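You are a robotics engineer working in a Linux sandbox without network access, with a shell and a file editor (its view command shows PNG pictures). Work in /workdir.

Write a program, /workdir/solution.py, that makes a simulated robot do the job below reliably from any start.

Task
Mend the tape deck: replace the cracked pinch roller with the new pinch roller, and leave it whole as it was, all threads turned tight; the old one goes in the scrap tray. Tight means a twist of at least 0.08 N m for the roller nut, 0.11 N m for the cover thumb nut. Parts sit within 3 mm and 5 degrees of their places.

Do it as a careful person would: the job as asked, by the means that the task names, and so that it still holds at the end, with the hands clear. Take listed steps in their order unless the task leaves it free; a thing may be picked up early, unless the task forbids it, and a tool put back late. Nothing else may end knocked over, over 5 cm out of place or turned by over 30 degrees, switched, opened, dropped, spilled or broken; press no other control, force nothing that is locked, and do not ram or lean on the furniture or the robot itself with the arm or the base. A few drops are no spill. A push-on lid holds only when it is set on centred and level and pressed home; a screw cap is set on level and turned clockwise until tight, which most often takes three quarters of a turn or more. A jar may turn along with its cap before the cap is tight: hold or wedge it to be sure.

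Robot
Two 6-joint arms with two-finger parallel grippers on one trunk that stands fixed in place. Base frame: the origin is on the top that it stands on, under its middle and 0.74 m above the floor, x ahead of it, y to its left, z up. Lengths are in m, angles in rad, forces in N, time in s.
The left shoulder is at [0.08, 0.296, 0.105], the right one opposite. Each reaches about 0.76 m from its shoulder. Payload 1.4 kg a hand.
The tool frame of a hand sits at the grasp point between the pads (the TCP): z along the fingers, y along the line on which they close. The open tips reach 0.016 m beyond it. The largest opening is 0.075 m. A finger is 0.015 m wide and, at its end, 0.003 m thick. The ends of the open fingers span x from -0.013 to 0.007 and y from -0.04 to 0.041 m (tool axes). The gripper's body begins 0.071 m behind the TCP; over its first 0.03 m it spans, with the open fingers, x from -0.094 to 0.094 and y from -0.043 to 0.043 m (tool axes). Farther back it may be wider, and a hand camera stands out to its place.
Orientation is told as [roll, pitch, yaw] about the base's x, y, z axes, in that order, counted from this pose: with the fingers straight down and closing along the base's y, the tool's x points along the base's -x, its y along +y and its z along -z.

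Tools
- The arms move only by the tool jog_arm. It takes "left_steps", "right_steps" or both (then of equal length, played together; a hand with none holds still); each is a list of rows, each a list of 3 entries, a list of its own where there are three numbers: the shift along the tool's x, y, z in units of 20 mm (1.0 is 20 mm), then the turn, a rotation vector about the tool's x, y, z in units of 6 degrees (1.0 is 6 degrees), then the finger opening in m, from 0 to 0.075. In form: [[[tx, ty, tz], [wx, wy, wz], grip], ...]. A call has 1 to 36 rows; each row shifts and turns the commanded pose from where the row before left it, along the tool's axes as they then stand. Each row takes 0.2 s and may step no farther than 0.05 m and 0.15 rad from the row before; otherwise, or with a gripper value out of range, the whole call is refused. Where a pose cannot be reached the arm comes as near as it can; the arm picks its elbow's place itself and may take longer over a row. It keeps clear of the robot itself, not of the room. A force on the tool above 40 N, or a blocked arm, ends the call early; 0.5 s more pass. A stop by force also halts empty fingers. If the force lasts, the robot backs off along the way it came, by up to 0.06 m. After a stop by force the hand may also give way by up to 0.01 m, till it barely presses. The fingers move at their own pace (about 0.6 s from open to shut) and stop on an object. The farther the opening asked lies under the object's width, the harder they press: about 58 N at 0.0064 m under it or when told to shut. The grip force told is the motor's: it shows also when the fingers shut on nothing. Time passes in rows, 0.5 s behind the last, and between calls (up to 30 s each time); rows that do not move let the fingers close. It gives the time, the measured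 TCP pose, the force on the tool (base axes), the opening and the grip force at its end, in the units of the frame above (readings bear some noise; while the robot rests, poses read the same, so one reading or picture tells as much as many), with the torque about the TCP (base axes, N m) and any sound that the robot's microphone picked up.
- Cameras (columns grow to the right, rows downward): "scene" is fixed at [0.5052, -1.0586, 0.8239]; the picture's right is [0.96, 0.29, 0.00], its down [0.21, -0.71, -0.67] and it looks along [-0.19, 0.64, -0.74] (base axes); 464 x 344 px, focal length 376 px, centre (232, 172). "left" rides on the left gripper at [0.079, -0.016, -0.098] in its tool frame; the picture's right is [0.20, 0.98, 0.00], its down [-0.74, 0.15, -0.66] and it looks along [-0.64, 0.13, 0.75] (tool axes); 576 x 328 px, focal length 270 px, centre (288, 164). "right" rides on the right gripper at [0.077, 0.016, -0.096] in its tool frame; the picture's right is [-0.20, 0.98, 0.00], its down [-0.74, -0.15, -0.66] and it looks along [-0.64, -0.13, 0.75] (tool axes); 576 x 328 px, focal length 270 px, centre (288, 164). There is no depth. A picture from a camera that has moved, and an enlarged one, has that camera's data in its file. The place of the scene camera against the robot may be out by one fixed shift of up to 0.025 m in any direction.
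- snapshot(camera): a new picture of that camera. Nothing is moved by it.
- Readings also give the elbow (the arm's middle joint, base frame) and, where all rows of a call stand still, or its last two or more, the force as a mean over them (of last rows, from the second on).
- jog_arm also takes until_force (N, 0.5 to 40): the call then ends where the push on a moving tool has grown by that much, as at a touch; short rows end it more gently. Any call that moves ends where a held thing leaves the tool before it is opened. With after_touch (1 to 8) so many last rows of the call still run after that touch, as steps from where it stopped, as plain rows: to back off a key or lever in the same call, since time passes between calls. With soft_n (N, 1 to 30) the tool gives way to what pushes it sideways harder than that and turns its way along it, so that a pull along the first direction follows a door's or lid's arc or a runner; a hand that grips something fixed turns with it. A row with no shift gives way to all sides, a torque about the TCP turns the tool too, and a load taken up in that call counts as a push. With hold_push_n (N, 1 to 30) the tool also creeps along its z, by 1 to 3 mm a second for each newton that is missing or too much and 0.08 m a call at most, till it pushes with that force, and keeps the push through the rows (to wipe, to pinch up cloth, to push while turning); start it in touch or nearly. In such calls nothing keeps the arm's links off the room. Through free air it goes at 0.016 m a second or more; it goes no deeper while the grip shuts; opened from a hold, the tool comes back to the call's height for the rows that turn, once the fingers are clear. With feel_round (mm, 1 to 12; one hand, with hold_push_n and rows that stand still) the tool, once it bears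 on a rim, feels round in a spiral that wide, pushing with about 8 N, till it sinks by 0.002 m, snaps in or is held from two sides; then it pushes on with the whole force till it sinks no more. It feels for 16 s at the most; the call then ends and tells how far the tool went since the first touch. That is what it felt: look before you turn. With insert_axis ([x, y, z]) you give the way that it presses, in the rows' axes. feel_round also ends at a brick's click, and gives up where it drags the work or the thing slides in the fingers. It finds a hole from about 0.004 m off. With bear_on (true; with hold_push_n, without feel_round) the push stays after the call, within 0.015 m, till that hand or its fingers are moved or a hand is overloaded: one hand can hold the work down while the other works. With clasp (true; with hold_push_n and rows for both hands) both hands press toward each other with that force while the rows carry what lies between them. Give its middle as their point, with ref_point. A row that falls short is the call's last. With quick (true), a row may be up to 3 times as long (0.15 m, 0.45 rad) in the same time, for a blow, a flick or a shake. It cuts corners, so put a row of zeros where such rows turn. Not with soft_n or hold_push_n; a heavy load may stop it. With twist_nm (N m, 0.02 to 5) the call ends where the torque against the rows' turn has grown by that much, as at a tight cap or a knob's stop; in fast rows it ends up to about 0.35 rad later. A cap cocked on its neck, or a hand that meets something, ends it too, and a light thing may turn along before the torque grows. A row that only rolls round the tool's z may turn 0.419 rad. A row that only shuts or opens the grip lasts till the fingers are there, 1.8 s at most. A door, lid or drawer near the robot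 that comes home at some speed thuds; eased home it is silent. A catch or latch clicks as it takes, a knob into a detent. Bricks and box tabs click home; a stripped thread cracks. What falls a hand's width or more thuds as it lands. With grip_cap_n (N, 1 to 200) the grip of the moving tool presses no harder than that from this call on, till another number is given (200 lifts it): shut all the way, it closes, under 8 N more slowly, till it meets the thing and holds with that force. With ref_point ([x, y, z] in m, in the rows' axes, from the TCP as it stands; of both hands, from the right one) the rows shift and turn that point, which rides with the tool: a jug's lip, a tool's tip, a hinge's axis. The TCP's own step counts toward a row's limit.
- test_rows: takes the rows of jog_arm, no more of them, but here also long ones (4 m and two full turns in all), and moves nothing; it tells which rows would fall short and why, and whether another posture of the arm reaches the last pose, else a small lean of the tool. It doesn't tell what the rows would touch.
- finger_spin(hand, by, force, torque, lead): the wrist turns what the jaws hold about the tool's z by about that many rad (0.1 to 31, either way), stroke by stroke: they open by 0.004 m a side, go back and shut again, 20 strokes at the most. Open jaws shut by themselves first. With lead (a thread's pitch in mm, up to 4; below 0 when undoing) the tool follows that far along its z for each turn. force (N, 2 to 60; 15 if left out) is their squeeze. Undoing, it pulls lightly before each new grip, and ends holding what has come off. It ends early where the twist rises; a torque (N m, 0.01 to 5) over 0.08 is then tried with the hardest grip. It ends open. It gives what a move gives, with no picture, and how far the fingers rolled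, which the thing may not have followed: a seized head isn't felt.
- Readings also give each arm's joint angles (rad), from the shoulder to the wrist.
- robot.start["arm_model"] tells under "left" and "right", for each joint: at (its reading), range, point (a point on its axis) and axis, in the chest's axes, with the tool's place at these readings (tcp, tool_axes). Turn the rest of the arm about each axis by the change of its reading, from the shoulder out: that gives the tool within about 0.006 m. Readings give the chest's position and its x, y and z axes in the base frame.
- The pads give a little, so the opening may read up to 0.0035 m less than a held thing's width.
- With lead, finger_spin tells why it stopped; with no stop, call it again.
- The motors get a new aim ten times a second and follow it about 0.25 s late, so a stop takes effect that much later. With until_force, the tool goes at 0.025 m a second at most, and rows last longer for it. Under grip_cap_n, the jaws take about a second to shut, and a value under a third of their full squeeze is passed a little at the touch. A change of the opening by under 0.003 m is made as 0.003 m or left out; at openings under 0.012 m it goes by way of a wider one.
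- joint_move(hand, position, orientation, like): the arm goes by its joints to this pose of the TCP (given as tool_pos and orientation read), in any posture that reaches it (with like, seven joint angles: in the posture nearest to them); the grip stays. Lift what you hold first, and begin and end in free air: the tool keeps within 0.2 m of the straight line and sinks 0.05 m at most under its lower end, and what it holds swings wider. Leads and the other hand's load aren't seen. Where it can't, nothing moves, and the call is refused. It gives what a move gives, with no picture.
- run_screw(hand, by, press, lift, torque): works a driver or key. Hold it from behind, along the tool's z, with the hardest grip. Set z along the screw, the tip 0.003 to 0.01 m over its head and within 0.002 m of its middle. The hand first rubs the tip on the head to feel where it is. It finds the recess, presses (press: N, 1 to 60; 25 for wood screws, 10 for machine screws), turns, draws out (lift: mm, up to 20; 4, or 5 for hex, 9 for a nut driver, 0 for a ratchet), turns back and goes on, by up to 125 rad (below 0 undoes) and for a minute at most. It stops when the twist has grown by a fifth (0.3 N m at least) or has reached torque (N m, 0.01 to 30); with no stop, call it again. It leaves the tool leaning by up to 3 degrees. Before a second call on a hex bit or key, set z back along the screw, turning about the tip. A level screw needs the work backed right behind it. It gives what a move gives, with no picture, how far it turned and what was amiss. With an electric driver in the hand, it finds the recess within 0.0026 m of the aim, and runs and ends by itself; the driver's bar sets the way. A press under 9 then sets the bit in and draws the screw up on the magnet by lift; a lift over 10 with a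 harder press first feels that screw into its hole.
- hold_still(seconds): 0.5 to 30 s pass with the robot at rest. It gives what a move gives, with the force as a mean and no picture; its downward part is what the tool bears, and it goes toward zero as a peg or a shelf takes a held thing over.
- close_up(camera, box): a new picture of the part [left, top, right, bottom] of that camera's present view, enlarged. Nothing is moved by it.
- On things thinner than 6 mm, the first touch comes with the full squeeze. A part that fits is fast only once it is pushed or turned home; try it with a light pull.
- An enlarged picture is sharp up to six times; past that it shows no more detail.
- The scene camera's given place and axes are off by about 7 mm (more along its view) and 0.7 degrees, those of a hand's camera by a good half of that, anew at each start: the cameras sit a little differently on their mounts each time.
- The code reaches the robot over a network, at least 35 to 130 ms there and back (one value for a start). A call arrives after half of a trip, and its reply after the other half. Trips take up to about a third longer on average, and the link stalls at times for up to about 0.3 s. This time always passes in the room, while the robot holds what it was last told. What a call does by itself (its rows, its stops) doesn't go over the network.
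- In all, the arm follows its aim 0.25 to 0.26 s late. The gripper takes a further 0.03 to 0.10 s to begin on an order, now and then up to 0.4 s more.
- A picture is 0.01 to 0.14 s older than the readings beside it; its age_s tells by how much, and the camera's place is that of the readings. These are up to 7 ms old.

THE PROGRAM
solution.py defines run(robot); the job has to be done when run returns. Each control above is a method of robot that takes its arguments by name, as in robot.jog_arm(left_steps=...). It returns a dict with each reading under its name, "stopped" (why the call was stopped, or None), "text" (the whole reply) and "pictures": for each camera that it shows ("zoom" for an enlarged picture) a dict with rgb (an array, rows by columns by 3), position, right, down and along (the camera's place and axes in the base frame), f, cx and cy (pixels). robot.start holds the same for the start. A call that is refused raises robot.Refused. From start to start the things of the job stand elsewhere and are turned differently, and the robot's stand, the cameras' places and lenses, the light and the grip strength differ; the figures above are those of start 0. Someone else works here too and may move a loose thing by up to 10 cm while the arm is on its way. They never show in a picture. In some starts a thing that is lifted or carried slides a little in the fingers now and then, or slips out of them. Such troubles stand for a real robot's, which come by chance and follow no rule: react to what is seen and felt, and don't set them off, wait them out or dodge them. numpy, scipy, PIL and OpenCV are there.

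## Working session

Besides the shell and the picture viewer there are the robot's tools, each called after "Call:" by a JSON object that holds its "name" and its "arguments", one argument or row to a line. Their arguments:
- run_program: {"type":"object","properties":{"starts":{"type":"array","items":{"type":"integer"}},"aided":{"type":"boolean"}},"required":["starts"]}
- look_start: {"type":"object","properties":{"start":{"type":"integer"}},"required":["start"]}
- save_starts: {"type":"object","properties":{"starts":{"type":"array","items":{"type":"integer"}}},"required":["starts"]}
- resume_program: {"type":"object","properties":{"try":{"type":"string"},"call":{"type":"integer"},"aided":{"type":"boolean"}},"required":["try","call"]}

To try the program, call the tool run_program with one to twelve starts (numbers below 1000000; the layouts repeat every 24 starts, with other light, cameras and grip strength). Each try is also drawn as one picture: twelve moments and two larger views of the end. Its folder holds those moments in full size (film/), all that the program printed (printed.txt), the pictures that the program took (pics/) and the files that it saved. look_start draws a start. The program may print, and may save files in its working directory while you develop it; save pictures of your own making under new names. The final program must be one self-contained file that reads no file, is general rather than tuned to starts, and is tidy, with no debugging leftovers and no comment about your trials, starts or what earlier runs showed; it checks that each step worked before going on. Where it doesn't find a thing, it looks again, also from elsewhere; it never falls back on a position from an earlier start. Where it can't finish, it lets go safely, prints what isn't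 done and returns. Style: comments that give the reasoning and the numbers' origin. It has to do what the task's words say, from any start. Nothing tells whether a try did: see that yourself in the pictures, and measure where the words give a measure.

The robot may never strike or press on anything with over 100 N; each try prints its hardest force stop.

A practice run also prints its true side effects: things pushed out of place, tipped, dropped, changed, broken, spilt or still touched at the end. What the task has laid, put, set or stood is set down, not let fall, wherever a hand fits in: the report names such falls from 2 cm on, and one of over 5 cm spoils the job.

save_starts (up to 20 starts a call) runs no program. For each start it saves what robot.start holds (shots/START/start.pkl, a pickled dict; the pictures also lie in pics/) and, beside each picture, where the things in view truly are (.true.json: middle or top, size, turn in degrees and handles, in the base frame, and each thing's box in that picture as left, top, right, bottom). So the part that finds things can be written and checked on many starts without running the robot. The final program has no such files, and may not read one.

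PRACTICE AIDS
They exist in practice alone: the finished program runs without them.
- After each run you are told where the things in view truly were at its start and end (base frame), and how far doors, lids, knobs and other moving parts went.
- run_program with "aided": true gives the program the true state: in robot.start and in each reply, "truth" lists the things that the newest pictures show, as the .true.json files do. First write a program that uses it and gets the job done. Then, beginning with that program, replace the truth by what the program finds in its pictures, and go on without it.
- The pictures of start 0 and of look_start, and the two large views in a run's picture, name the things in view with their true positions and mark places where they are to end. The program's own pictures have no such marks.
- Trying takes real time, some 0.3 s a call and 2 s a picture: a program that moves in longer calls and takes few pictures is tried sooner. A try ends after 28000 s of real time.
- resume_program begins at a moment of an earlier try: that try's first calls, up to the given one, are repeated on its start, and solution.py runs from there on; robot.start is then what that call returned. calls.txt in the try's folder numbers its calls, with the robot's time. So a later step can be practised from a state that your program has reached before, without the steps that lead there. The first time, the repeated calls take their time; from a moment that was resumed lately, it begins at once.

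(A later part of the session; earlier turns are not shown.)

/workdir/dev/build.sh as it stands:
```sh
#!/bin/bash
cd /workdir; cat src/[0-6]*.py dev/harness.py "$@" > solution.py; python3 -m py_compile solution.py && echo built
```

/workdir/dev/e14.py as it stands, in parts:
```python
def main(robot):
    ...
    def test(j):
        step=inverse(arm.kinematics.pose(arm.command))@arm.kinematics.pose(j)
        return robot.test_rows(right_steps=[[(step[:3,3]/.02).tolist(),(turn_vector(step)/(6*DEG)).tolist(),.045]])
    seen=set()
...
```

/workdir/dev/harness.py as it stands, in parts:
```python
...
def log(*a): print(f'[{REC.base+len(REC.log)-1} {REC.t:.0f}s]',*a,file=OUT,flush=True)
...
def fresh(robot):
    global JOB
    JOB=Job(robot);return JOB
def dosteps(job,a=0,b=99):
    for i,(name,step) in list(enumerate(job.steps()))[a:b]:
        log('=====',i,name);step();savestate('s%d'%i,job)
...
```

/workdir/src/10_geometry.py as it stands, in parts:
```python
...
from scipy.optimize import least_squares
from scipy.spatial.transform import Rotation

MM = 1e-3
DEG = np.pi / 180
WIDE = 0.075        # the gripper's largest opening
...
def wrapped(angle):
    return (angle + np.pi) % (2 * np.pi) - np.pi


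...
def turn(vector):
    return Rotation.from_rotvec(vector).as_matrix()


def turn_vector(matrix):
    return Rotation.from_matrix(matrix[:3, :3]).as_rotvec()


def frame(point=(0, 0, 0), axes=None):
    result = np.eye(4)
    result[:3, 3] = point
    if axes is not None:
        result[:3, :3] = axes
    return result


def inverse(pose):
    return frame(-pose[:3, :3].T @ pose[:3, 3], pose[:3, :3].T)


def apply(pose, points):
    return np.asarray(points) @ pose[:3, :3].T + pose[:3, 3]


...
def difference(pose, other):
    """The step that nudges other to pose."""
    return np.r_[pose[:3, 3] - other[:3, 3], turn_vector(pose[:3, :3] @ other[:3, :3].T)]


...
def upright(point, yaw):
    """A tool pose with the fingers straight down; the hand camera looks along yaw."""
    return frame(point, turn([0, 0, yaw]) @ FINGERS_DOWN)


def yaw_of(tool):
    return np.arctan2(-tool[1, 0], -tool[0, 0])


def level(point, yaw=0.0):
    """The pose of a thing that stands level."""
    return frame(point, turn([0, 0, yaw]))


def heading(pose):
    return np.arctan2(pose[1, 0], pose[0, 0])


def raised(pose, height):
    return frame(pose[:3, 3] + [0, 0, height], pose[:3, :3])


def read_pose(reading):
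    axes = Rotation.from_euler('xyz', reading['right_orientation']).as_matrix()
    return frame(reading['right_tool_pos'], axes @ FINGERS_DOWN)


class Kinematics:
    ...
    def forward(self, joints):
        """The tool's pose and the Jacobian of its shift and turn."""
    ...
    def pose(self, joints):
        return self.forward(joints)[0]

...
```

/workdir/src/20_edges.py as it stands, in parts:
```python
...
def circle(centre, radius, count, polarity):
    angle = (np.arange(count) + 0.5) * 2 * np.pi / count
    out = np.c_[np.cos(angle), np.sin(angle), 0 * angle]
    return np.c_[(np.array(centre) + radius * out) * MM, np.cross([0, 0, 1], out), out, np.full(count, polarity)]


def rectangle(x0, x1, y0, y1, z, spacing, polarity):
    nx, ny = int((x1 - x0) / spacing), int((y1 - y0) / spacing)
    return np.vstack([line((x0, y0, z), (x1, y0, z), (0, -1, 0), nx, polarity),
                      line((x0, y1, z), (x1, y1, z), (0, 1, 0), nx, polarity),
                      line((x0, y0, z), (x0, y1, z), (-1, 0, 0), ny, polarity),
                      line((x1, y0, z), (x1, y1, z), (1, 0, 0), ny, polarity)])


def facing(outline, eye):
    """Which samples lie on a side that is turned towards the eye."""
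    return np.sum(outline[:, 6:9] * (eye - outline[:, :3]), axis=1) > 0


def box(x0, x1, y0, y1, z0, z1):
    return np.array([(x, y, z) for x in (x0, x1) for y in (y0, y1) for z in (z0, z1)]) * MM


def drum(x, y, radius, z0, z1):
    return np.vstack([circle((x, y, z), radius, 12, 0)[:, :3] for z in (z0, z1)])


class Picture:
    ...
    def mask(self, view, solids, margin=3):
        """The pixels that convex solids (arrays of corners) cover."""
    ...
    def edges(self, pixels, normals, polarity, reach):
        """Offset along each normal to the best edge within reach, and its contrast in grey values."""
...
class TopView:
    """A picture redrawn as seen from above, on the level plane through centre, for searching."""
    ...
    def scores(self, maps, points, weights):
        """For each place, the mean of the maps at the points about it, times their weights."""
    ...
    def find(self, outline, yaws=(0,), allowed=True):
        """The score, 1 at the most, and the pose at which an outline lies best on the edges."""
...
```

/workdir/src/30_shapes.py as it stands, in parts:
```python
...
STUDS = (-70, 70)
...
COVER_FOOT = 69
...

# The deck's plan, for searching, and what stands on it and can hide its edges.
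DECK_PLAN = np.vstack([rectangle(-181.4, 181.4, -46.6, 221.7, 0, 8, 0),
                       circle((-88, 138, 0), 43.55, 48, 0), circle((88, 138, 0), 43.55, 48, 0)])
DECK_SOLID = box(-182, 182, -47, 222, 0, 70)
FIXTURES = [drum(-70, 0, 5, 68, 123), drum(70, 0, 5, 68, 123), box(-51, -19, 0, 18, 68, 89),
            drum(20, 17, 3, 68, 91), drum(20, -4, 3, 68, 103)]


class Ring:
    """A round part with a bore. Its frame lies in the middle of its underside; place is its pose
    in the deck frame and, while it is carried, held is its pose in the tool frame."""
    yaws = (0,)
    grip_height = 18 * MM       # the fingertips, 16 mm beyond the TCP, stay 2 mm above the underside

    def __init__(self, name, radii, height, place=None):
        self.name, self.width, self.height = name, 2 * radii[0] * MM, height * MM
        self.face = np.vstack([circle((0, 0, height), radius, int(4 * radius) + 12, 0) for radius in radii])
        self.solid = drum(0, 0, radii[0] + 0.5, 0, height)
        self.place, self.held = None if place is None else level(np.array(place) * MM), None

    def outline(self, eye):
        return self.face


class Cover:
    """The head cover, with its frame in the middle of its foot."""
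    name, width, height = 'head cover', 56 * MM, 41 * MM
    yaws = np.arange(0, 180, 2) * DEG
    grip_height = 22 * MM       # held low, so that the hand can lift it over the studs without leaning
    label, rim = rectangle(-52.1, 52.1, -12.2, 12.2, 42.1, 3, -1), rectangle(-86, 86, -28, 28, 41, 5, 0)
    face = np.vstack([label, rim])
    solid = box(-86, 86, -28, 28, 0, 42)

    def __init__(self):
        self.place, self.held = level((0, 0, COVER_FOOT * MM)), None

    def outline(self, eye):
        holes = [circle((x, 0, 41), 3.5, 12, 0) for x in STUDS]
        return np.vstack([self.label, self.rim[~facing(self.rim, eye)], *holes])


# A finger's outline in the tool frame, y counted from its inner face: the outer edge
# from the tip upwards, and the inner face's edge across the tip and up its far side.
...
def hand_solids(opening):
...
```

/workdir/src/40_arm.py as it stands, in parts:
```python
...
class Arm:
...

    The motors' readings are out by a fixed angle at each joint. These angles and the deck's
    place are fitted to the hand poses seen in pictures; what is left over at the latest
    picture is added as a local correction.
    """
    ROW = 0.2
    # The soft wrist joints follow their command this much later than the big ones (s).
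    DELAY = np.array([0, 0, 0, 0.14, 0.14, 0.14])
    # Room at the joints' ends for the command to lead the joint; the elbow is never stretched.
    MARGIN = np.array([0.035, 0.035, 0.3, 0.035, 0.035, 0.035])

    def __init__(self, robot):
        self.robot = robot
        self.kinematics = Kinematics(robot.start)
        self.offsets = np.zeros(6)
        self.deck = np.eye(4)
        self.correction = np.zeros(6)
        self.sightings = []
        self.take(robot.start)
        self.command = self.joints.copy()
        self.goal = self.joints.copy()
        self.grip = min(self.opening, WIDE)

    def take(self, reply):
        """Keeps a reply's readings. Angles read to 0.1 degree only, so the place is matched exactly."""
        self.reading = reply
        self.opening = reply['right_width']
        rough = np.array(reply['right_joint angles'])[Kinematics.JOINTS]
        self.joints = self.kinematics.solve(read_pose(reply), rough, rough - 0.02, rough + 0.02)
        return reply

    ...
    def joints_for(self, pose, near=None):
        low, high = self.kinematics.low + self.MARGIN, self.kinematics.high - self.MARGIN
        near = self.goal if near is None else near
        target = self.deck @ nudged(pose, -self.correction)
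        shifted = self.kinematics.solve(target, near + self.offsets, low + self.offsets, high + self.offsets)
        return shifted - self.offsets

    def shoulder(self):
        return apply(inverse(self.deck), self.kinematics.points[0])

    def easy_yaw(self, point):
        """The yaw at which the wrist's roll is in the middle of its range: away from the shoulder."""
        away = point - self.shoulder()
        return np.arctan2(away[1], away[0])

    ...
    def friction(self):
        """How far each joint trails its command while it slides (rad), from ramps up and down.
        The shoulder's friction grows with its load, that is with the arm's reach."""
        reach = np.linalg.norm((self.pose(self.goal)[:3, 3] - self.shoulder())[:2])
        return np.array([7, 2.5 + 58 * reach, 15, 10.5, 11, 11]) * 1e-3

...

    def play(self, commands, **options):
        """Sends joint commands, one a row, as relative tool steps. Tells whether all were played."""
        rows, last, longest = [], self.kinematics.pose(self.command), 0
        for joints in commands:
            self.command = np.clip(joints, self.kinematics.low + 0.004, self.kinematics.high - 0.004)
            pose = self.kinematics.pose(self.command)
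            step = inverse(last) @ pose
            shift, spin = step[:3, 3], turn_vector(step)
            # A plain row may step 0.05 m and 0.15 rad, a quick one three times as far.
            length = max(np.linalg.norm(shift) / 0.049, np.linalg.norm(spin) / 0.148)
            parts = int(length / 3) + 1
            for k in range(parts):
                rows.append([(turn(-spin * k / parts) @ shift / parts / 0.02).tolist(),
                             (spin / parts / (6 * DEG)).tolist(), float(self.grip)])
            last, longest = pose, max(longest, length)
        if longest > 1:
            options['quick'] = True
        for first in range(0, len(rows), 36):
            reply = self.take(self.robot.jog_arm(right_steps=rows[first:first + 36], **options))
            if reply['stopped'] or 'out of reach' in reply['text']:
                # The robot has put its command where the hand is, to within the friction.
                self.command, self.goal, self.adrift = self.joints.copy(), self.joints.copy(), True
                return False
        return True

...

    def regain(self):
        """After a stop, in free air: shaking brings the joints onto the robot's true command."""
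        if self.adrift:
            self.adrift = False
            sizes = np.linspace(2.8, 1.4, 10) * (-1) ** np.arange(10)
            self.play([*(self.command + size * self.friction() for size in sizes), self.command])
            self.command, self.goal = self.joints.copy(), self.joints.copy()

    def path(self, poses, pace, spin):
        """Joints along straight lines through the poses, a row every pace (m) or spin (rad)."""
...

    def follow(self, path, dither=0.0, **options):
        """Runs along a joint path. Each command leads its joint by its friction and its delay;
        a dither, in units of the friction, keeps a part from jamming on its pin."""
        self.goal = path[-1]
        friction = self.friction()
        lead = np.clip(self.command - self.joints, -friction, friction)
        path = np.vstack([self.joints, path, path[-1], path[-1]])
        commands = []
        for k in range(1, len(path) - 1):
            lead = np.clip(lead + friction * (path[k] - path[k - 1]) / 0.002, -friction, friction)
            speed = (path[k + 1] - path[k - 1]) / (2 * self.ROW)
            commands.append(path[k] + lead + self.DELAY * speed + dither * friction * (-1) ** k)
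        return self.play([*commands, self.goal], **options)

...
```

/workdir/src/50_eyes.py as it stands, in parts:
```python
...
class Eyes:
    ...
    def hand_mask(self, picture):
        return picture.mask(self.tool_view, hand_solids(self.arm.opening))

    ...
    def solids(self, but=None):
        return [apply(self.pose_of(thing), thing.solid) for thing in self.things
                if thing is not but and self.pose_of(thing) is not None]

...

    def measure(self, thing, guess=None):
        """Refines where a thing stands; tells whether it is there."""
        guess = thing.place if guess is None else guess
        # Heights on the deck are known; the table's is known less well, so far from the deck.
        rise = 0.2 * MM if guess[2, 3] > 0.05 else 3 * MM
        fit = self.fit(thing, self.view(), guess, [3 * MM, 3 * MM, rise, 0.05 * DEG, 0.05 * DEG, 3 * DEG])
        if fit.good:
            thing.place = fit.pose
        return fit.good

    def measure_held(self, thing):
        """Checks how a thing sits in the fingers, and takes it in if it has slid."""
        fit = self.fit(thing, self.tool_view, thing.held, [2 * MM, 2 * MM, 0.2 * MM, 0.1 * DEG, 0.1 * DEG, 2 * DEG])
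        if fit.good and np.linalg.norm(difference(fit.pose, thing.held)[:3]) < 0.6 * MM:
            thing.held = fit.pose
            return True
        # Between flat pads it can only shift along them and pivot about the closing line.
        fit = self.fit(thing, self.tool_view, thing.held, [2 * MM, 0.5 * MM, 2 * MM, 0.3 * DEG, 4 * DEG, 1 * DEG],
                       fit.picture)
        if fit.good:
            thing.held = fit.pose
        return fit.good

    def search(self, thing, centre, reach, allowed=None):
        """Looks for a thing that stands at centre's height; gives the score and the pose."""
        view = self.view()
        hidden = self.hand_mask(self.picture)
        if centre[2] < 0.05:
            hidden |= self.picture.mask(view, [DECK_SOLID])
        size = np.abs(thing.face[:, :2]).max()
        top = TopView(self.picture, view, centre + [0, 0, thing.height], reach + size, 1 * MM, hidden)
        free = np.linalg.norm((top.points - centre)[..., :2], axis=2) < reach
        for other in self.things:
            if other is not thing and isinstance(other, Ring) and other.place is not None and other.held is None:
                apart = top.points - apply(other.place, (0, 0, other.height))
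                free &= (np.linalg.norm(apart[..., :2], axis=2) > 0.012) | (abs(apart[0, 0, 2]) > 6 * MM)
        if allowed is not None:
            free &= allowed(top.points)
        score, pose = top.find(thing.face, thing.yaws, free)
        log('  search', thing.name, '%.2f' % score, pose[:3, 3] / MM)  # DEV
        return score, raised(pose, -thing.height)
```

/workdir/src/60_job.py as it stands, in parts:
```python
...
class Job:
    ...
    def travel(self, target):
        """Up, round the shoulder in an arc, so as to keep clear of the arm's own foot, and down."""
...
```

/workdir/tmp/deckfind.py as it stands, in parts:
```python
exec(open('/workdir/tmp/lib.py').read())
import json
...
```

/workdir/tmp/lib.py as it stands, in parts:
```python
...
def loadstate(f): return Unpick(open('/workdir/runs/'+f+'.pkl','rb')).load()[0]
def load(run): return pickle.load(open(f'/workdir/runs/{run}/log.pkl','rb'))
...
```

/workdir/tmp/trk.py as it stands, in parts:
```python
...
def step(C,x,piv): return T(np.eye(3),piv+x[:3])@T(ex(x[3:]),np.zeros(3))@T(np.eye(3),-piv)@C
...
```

View /workdir/tmp/a.png

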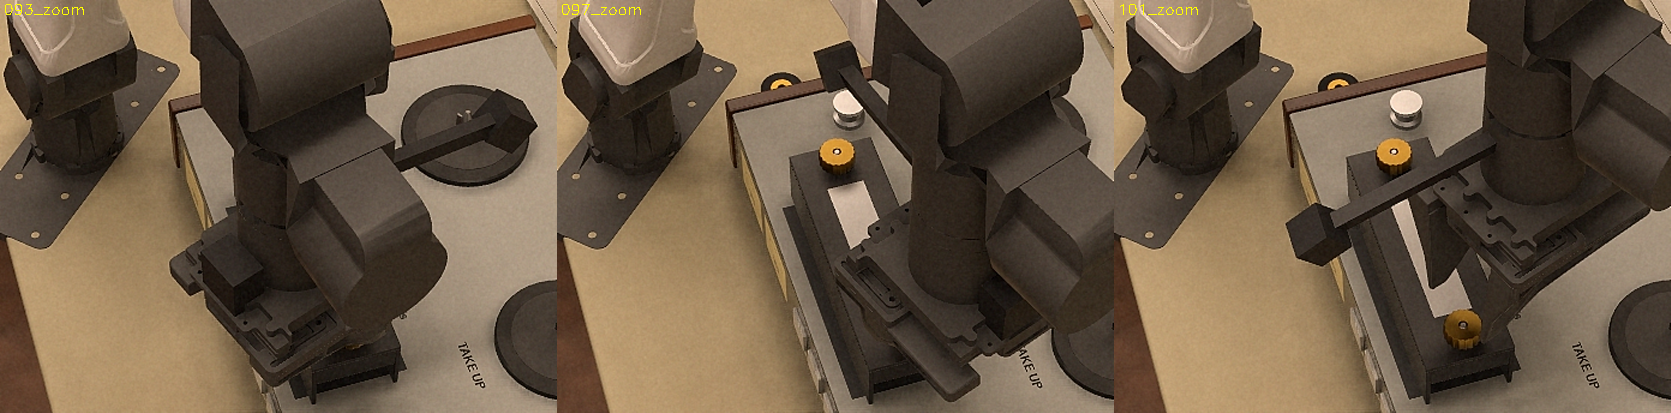

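```bash
cd /workdir && cat > tmp/q.py <<'EOF'
exec(open('tmp/lib.py').read())
import re
L=load('019_start19')
T=[r['text'] for n,k,r in L if n=='test_rows']
kinds={}
for i,t in enumerate(T):
    m=re.search(r'short by ([\d.]+) m and ([\d.]+)',t);key=re.sub(r'[\d.]+','#',t);k=kinds.setdefault(key,len(kinds))
    print('%d/%s'%(k,'%d'%(1e3*float(m[1])) if m else '-'),end='\n' if i%11==10 else '\t')
for k,v in kinds.items():print(v,k[30:300])
print(loadstate('019_start19/s1').arm.offsets/DEG)
EOF
python3 tmp/q.py
```

```text
0/49	0/50	1/40	2/-	3/10	3/38	0/57	0/66	0/63	0/50	0/52
0/51	0/45	1/18	2/-	2/-	3/25	0/41	0/47	0/45	0/50	0/52
0/51	4/39	2/-	2/-	2/-	2/-	0/26	0/40	0/46	0/50	0/53
1/89	0/90	0/98	0/100	0/105	0/108	0/108	4/105	0/106	0/108	0/109
1/87	0/88	0/98	0/101	0/105	0/108	0/106	0/107	0/111	0/113	0/115
5/85	0/95	0/98	0/102	0/106	0/108	0/104	0/109	0/113	0/116	0/119
0 ow # (row #: the arm would meet the robot's body; short by # m and # rad; no clear posture reaches the last pose from here)
1 ow # (row #: the arm would meet the robot's body; short by # m and # rad; no clear posture reaches the last pose from here; it does with the tool turned by [-#, #, #] rad about the base axes)
2 
3 ow # (row #: the arm would meet the robot's body; short by # m and # rad; no clear posture reaches the last pose from here; it does with the tool turned by [-#, -#, #] rad about the base axes)
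4 ow # (row #: the arm would meet the robot's body; short by # m and # rad; no clear posture reaches the last pose from here; it does with the tool turned by [#, #, #] rad about the base axes)
5 ow # (row #: the arm would meet the robot's body; short by # m and # rad; another posture of the arm reaches the last pose)
[ 0.01 -0.11  0.04  4.33 -0.14 -0.59]
```

```bash
cd /workdir && cat > dev/e14.py <<'EOF'
import re
def main(robot):
    job=fresh(robot);dosteps(job,0,2);arm,eyes=job.arm,job.eyes
    def test(js):
        rows=[];last=arm.kinematics.pose(arm.command)
        for j in js:
            P=arm.kinematics.pose(j);step=inverse(last)@P;last=P
            rows.append([(step[:3,3]/.02).tolist(),(turn_vector(step)/(6*DEG)).tolist(),.045])
        t=robot.test_rows(right_steps=rows)['text'];m=re.search(r'row (\d): .*short by ([\d.]+) m',t)
        return 'ok' if not m else '%s:%d%s%s'%(m[1],1e3*float(m[2]),'' if 'body' in t else 'r','*' if 'another' in t else '')
    arm.grip=.045;job.travel(upright((-.25,.1,.155),110*DEG))
    R=range(-110,111,22);log('rolls',*R)
    for name,p,leans in (('s20',(-.402,.069),(-60,-45,-30,30,45)),('s11',(-.378,-.011),(-30,0,30)),('s15',(-.358,.059),(-30,0,30)),('s13',(-.326,.093),(0,)),('s14',(-.277,.028),(0,)),('s1',(-.242,.042),(0,)),('s19',(-.231,.005),(-30,-15,45))):
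        p=np.array((*p,.018));e=arm.easy_yaw(p)
        for lean in leans:
            out=[]
            for r in R:
                T=upright(p,e+r*DEG)@frame(axes=turn([0,lean*DEG,0]));pre=T@frame((0,0,-.08))
                j=arm.joints_for(pre,arm.joints_for(upright(p,e+r*DEG/2)));j2=arm.joints_for(T,j)
                bad=np.linalg.norm(difference(arm.pose(j2),T)[3:])>.02
                out.append('-' if bad else test([j+arm.offsets,j2+arm.offsets]))
            log(name,lean,'\t',*['%-6s'%o for o in out])
EOF
dev/build.sh dev/e14.py
```

```text
built
```

Call:
{"name": "run_program", "arguments": {
  "starts": [19],
  "aided": true
}}

```text
start 19: the program ran to its end; ended at 45 s after 179 calls; force stops 0; side effects: none; picture: runs/020_start19/film.png
truly, at the start (base frame, m): new pinch roller middle [0.139, -0.214, 0.007], turned 49.0 degrees; head cover middle [0.298, -0.38, 0.09], turned -45.0 degrees; cover thumb nut middle [0.249, -0.331, 0.116], turned -45.0 degrees; cover thumb nut middle [0.348, -0.43, 0.116], turned -65.0 degrees; deck scrap top [0.525, -0.553, 0.004], turned -6.0 degrees; tape deck middle [0.361, -0.318, 0.062], turned -45.0 degrees; scrap tray middle [0.525, -0.553, 0.013], turned -6.0 degrees; leaflet middle [0.501, -0.07, 0.133], turned -43.0 degrees
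truly, at the end (base frame, m): new pinch roller middle [0.139, -0.214, 0.007], turned 49.0 degrees; head cover middle [0.298, -0.38, 0.09], turned -45.0 degrees; cover thumb nut middle [0.249, -0.331, 0.116], turned -45.0 degrees; cover thumb nut middle [0.348, -0.43, 0.116], turned -65.0 degrees; deck scrap top [0.525, -0.553, 0.004], turned -6.0 degrees; tape deck middle [0.361, -0.318, 0.062], turned -45.0 degrees; leaflet middle [0.501, -0.07, 0.133], turned -43.0 degrees
```

```bash
cd /workdir && sed -n '/STATE s1/,$p' runs/020_start19/trace.txt | cut -c1-200 | head -30
```

```text
[15 24s] STATE s1 real 33
[16 28s] rolls -110 -88 -66 -44 -22 0 22 44 66 88 110
[20 28s] s20 -60 	 -      -      2:78   2:55   -      -      -      ok     2:13   -      -     
[28 28s] s20 -45 	 -      1:70   1:41   2:58   2:44   -      2:45   ok     2:15   2:27   -     
[37 28s] s20 -30 	 -      1:37   1:30   2:69   2:49   2:38   2:18   2:9    2:24   2:37   -     
[48 28s] s20 30 	 ok     2:41   2:51   1:22r  1:18r  1:25   1:48   1:79   1:98   1:93   1:91  
[56 28s] s20 45 	 ok     2:32   1:43r  1:23r  -      -      -      1:97   1:118  1:122  1:116 
[65 28s] s11 -30 	 -      ok     ok     ok     ok     1:65   1:26   ok     ok     ok     -     
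[76 28s] s11 0 	 ok     ok     ok     2:37   2:78   1:14   1:26   1:34   ok     ok     ok    
[87 28s] s11 30 	 ok     ok     2:28   1:11   1:39   1:72   1:95   1:93*  1:110* 1:119* ok    
[96 28s] s15 -30 	 -      1:22   ok     ok     ok     1:25   2:72   ok     ok     ok     -     
[107 28s] s15 0 	 ok     ok     ok     ok     ok     2:31   2:77   2:33   2:67   2:24   ok    
[118 28s] s15 30 	 ok     ok     ok     1:12r* 1:20r  1:19r  1:23   1:55   1:68   1:65   1:73* 
[129 28s] s13 0 	 ok     ok     ok     ok     ok     ok     ok     ok     ok     ok     ok    
[140 28s] s14 0 	 2:16   2:14   ok     ok     ok     2:45   2:44   2:6    2:15   2:21   2:36  
[151 28s] s1 0 	 ok     ok     ok     ok     ok     2:44   2:44   ok     ok     ok     2:17  
[157 28s] s19 -30 	 -      2:64   1:9    1:21   -      -      -      1:25   1:12   2:45   -     
[168 28s] s19 -15 	 2:63   2:62   1:5    1:7    2:31   1:36   1:28   1:7    1:4    2:64   2:63  
[179 28s] s19 45 	 2:58   ok     ok     1:31r* 1:38r* 1:30r* 1:32r  1:20r  1:13   1:43   1:63  
```

```bash
cd /workdir
python3 - <<'EOF'
s=open('src/10_geometry.py').read()
s=s.replace("from scipy.spatial.transform import Rotation","from scipy.spatial import ConvexHull\nfrom scipy.spatial.transform import Rotation")
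s=s.replace('''def read_pose(reading):''','''def backed(tool, distance):
    """The tool drawn back along its fingers."""
    return tool @ frame((0, 0, -distance))


class Solid:
    """A convex body, given by its corners."""

    def __init__(self, corners):
        self.corners, self.faces = corners, ConvexHull(corners).equations

    def beyond(self, points):
        return (points @ self.faces[:, :3].T + self.faces[:, 3]).min(0).max()

    def gap(self, pose, other):
        """At least this much room lies between this body, set at the pose, and the other."""
        return max(other.beyond(apply(pose, self.corners)), self.beyond(apply(inverse(pose), other.corners)))


def read_pose(reading):''')
open('src/10_geometry.py','w').write(s)

s=open('src/30_shapes.py').read()
a=s.index("# The deck's plan"); b=s.index("# A finger's outline")
new='''# The deck's plan, for searching, and what stands on it and can hide its edges.
DECK_PLAN = np.vstack([rectangle(-181.4, 181.4, -46.6, 221.7, 0, 8, 0),
                       circle((-88, 138, 0), 43.55, 48, 0), circle((88, 138, 0), 43.55, 48, 0)])
DECK_SOLID = box(-182, 182, -47, 222, 0, 70)
FIXTURES = [drum(-70, 0, 5, 68, 123), drum(70, 0, 5, 68, 123), box(-51, -19, 0, 18, 68, 89),
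            drum(20, 17, 3, 68, 91), drum(20, -4, 3, 68, 103)]
# The knobs and the reels' hubs look much like loose rings.
KNOBS = [drum(x * side, y, 12, 68, top) for side in (-1, 1) for x, y, top in ((140, 30, 86), (88, 138, 88))]
# The hand also keeps off the reels, the keys along the front, and the leaflet that leans behind the deck.
OBSTACLES = [DECK_SOLID, *FIXTURES, *KNOBS, drum(-88, 138, 45, 68, 74), drum(88, 138, 45, 68, 74),
             box(-170, 170, -62, -47, 0, 60), box(-900, 900, -900, 900, -50, -12),
             np.vstack([box(-330, 330, 250, 500, 0, 1), box(-330, 330, 330, 500, 269, 270)])]


class Part:
    """A loose part. Its frame lies in the middle of its underside, and its heading is the hand's yaw
    when gripped. place is its pose in the deck frame; while it is carried, held is its pose in the
    tool frame. home is where it belongs. Coming down there it meets its pin at the height tip,
    and at the height clear it is free to go sideways."""

    def __init__(self, name, home, tip, clear):
        self.name, self.home, self.tip, self.clear = name, np.array(home) * MM, tip * MM, clear * MM
        self.place, self.held = level(self.home), None

    def on_pin(self):
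        return np.linalg.norm(self.place[:2, 3] - self.home[:2]) < 4 * MM


class Ring(Part):
    """A round part with a bore; radii are those of the circles on its top."""
    yaws = (0,)
    yaw_within = 4 * DEG
    grip_height = 18 * MM       # the fingertips, 16 mm beyond the TCP, stay 2 mm above the underside

    def __init__(self, name, radii, height, home, tip):
        super().__init__(name, home, tip, tip + 6)
        self.width, self.height = 2 * radii[0] * MM, height * MM
        self.face = np.vstack([circle((0, 0, height), radius, int(4 * radius) + 12, 0) for radius in radii])
        self.solid = drum(0, 0, radii[0] + 0.5, 0, height)
        self.rest = self.home[2]

    def outline(self, eye):
        return self.face


class Nut(Ring):
    """A ring with a thread; set on its stud, it rests all its turns above its seat."""
    TURNS = 6

    def __init__(self, name, radii, height, home, tip, pitch):
        super().__init__(name, radii, height, home, tip)
        self.pitch = pitch * MM
        self.rest += self.TURNS * self.pitch


class Cover(Part):
    """The head cover. It is hollow: its top plate meets the studs' tips."""
    width, height, rest = 56 * MM, 41 * MM, COVER_FOOT * MM
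    yaws = np.arange(0, 180, 2) * DEG
    yaw_within = 0.5 * DEG      # 0.6 mm at the studs
    grip_height = 22 * MM       # held low, so that the hand can lift it over the studs without leaning
    label, rim = rectangle(-52.1, 52.1, -12.2, 12.2, 42.1, 3, -1), rectangle(-86, 86, -28, 28, 41, 5, 0)
    face = np.vstack([label, rim])
    solid = box(-86, 86, -28, 28, 0, 42)

    def __init__(self):
        super().__init__('head cover', (0, 0, COVER_FOOT), 85, 130)

    def outline(self, eye):
        holes = [circle((x, 0, 41), 3.5, 12, 0) for x in STUDS]
        return np.vstack([self.label, self.rim[~facing(self.rim, eye)], *holes])


# The scrap tray, 130 by 100 mm: points that are red, and a band round it that is not.
TRAY_FLOOR = 4 * MM
TRAY_INSIDE = np.stack(np.meshgrid(np.linspace(-60, 60, 16), np.linspace(-45, 45, 12), [0]), -1).reshape(-1, 3) * MM
TRAY_AROUND = np.vstack([rectangle(-65 - d, 65 + d, -50 - d, 50 + d, 0, 6, 0)[:, :3] for d in (10, 18)])

'''
s=s[:a]+new+s[b:]
s+='''

def hand_bodies(opening):
    """The fingers, the gripper's body, its camera and the wrist, for keeping them clear."""
    side = max(45, opening / 2 / MM + 26)
    return [*hand_solids(opening)[1:], box(-62, 10, -side, side, -75, -56), box(-94, 10, -45, 45, -101, -68),
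            box(62, 96, 0, 32, -115, -80), drum(-44, 0, 45, -260, -100)]
'''
open('src/30_shapes.py','w').write(s)

s=open('src/40_arm.py').read()
a=s.index("    def play(self"); b=s.index("    def regain(self")
new='''    def rows(self, commands):
        """Joint commands as relative tool steps, and whether they need quick rows."""
        rows, last, longest = [], self.kinematics.pose(self.command), 0
        for joints in commands:
            pose = self.kinematics.pose(joints)
            step = inverse(last) @ pose
            shift, spin = step[:3, 3], turn_vector(step)
            # A plain row may step 0.05 m and 0.15 rad, a quick one three times as far.
            length = max(np.linalg.norm(shift) / 0.049, np.linalg.norm(spin) / 0.148)
            parts = int(length / 3) + 1
            for k in range(parts):
                rows.append([(turn(-spin * k / parts) @ shift / parts / 0.02).tolist(),
                             (spin / parts / (6 * DEG)).tolist(), float(self.grip)])
            last, longest = pose, max(longest, length)
        return rows, longest > 1

    def allows(self, poses):
        """Whether the robot, which keeps well clear of its own body, would go through the poses."""
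        rows, _ = self.rows(self.path(poses, 0.08, 0.42))
        return 'short' not in self.robot.test_rows(right_steps=rows[:36])['text']

    def play(self, commands, **options):
        """Sends joint commands, one a row. Tells whether all were played."""
        commands = np.clip(commands, self.kinematics.low + 0.004, self.kinematics.high - 0.004)
        rows, quick = self.rows(commands)
        self.command = commands[-1]
        if quick:
            options['quick'] = True
        for first in range(0, len(rows), 36):
            reply = self.take(self.robot.jog_arm(right_steps=rows[first:first + 36], **options))
            if reply['stopped'] or 'out of reach' in reply['text'] or 'short' in reply['text']:
                # The robot has put its command where the hand is, to within the friction.
                self.command, self.goal, self.adrift = self.joints.copy(), self.joints.copy(), True
                return False
        return True

'''
s=s[:a]+new+s[b:]
s=s.replace("        self.grip = min(self.opening, WIDE)\n","        self.grip = min(self.opening, WIDE)\n        self.adrift = False\n")
s=s.replace('''    # Room at the joints' ends''','''    STIFFNESS = np.array([80, 80, 80, 10, 10, 10])      # N m a radian, from pushes on the deck
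    # Room at the joints' ends''')
s=s.replace('''    def follow(self, path, dither=0.0, **options):
        """Runs along a joint path. Each command leads its joint by its friction and its delay;
        a dither, in units of the friction, keeps a part from jamming on its pin."""''','''    def follow(self, path, dither=0.0, press=0.0, **options):
        """Runs along a joint path. Each command leads its joint by its friction and its delay.
        A dither, in units of the friction, keeps a part from jamming on its pin; press is a
        downward force (N) that the joints keep up on the way."""''')
s=s.replace('''            commands.append(path[k] + lead + self.DELAY * speed + dither * friction * (-1) ** k)''','''            load = -press * self.kinematics.forward(path[k] + self.offsets)[1][2] / self.STIFFNESS
            commands.append(path[k] + lead + load + self.DELAY * speed + dither * friction * (-1) ** k)''')
s=s.replace('''    def shoulder(self):''','''    def reached(self, pose):
        """The pose that the hand would truly take for this one."""
        point = pose[:3, 3]
        halfway = self.easy_yaw(point) + wrapped(yaw_of(pose) - self.easy_yaw(point)) / 2
        return self.pose(self.joints_for(pose, self.joints_for(upright(point, halfway))))

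    def shoulder(self):''')
open('src/40_arm.py','w').write(s)

s=open('src/50_eyes.py').read()
a=s.index("    def measure(self"); b=s.index("    def measure_held")
s=s[:a]+'''    def measure(self, thing, guess=None):
        """Refines where a thing stands; tells whether it is there."""
        guess = thing.place if guess is None else guess
        # Heights on the deck are known; the table's is known less well, so far from the deck.
        rise = 0.2 * MM if guess[2, 3] > 0.05 else 3 * MM
        fit = self.fit(thing, self.view(), guess, [3 * MM, 3 * MM, rise, 0.05 * DEG, 0.05 * DEG, 3 * DEG])
        if fit.good:
            thing.place = fit.pose
        return fit.good

    def gauge(self, thing, heights):
        """Finds how high a thing sits on its pin, near one of the heights; tells whether it is there."""
        fits, picture = [], None
        for height in heights:
            guess = level((*thing.home[:2], height), heading(thing.place))
            fits.append(self.fit(thing, self.view(), guess, [0.4 * MM, 0.4 * MM, 3 * MM, 1e-3, 1e-3, 1 * DEG], picture))
            picture = fits[-1].picture
        best = max(fits, key=lambda fit: fit.count)
        good = best.good and np.linalg.norm(best.pose[:2, 3] - thing.home[:2]) < 2 * MM
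        if good:
            thing.place = best.pose
        return good

'''+s[b:]
a=s.index("    def search(self")
s=s[:a]+'''    def search(self, thing, centre, reach, allowed=None):
        """Looks for a thing that stands at centre's height; gives the score and the pose."""
        view, hidden = self.view(), self.hand_mask(self.picture)
        if centre[2] < 0.05:
            hidden |= self.picture.mask(view, [DECK_SOLID])
        size = np.abs(thing.face[:, :2]).max()
        top = TopView(self.picture, view, centre + [0, 0, thing.height], reach + size, 1 * MM, hidden)
        free = np.linalg.norm((top.points - centre)[..., :2], axis=2) < reach
        if allowed is not None:
            free &= allowed(top.points)
        score, pose = top.find(thing.face, thing.yaws, free)
        log('  search', thing.name, '%.2f' % score, pose[:3, 3] / MM)  # DEV
        # Both ends of the cover look alike: it is taken to lie nearly the way it did.
        yaw = 0 if thing.place is None else heading(thing.place)
        if len(thing.yaws) > 1:
            yaw += wrapped(2 * (heading(pose) - yaw)) / 2
        return score, level(pose[:3, 3] - [0, 0, thing.height], yaw)

    def search_tray(self, centre, reach):
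        """The score and the pose of a red oblong on the table: up to 1 for its inside and 1 for around it."""
        view = self.view()
        hidden = self.hand_mask(self.picture) | self.picture.mask(view, [DECK_SOLID, *self.solids()])
        top = TopView(self.picture, view, np.r_[centre[:2], 0.014], reach + 0.09, 3 * MM, hidden)
        # Its red is over 1.8 times its green in any light; the table's is under 1.3 times.
        red = np.where(top.colour[..., 0] > 1.55 * top.colour[..., 1], 1.0, -1.0)[..., None] * top.seen[..., None]

        def score_map(pose):
            return (top.scores(red, apply(pose, TRAY_INSIDE), np.ones((len(TRAY_INSIDE), 1)))
                    - top.scores(red, apply(pose, TRAY_AROUND), np.ones((len(TRAY_AROUND), 1))))

        near = np.linalg.norm(top.points[..., :2] - centre[:2], axis=2) < reach
        score, pose = top.best(score_map, np.arange(0, 180, 6) * DEG, near)
        log('  tray %.2f' % score, pose[:3, 3] / MM, '%.0f' % (heading(pose) / DEG))  # DEV
        return score, raised(pose, TRAY_FLOOR - pose[2, 3])
'''
open('src/50_eyes.py','w').write(s)
EOF
grep -l "out of reach" runs/*/log.pkl | head -3; python3 - <<'EOF'
import pickle,glob,re
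seen=set()
for f in glob.glob('/workdir/runs/*/log.pkl'):
    try: L=pickle.load(open(f,'rb'))
    except Exception as e: continue
    for e in L:
        if e[0]=='jog_arm':
            for l in e[2]['text'].split('\n'):
                if not l.startswith(('left_','right_','chest','time')):
                    k=re.sub(r'[-\d.]+','#',l)[:110]
                    if k not in seen: seen.add(k);print(l[:200])
EOF
```

```text
runs/006_start12/log.pkl
runs/010_start1/log.pkl
runs/010_start2/log.pkl
right joints allow a turn about the tool's z of: [3.316, -1.047]
right hand out of reach, approached as far as the arm can: row 2 (row 2: joint 4 at its end (1 is at the shoulder); short by 0.012 m and 0.0 rad)
stopped in row 8 (right hand): the held thing left the tool; the commanded pose is now the measured one
stops so far: 1, the hardest at 60 N
stopped in row 33 (right hand): the force on the tool passed its limit at 60 N (the readings are from after the stop); the commanded pose is now the measured one
right hand out of reach, approached as far as the arm can: row 1 (row 1: joint 4, 5, 6 at its end (1 is at the shoulder); short by 0.011 m and 0.035 rad)
right hand out of reach, approached as far as the arm can: row 5 (row 5: joint 4, 6 at its end (1 is at the shoulder); short by 0.003 m and 0.105 rad)
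```

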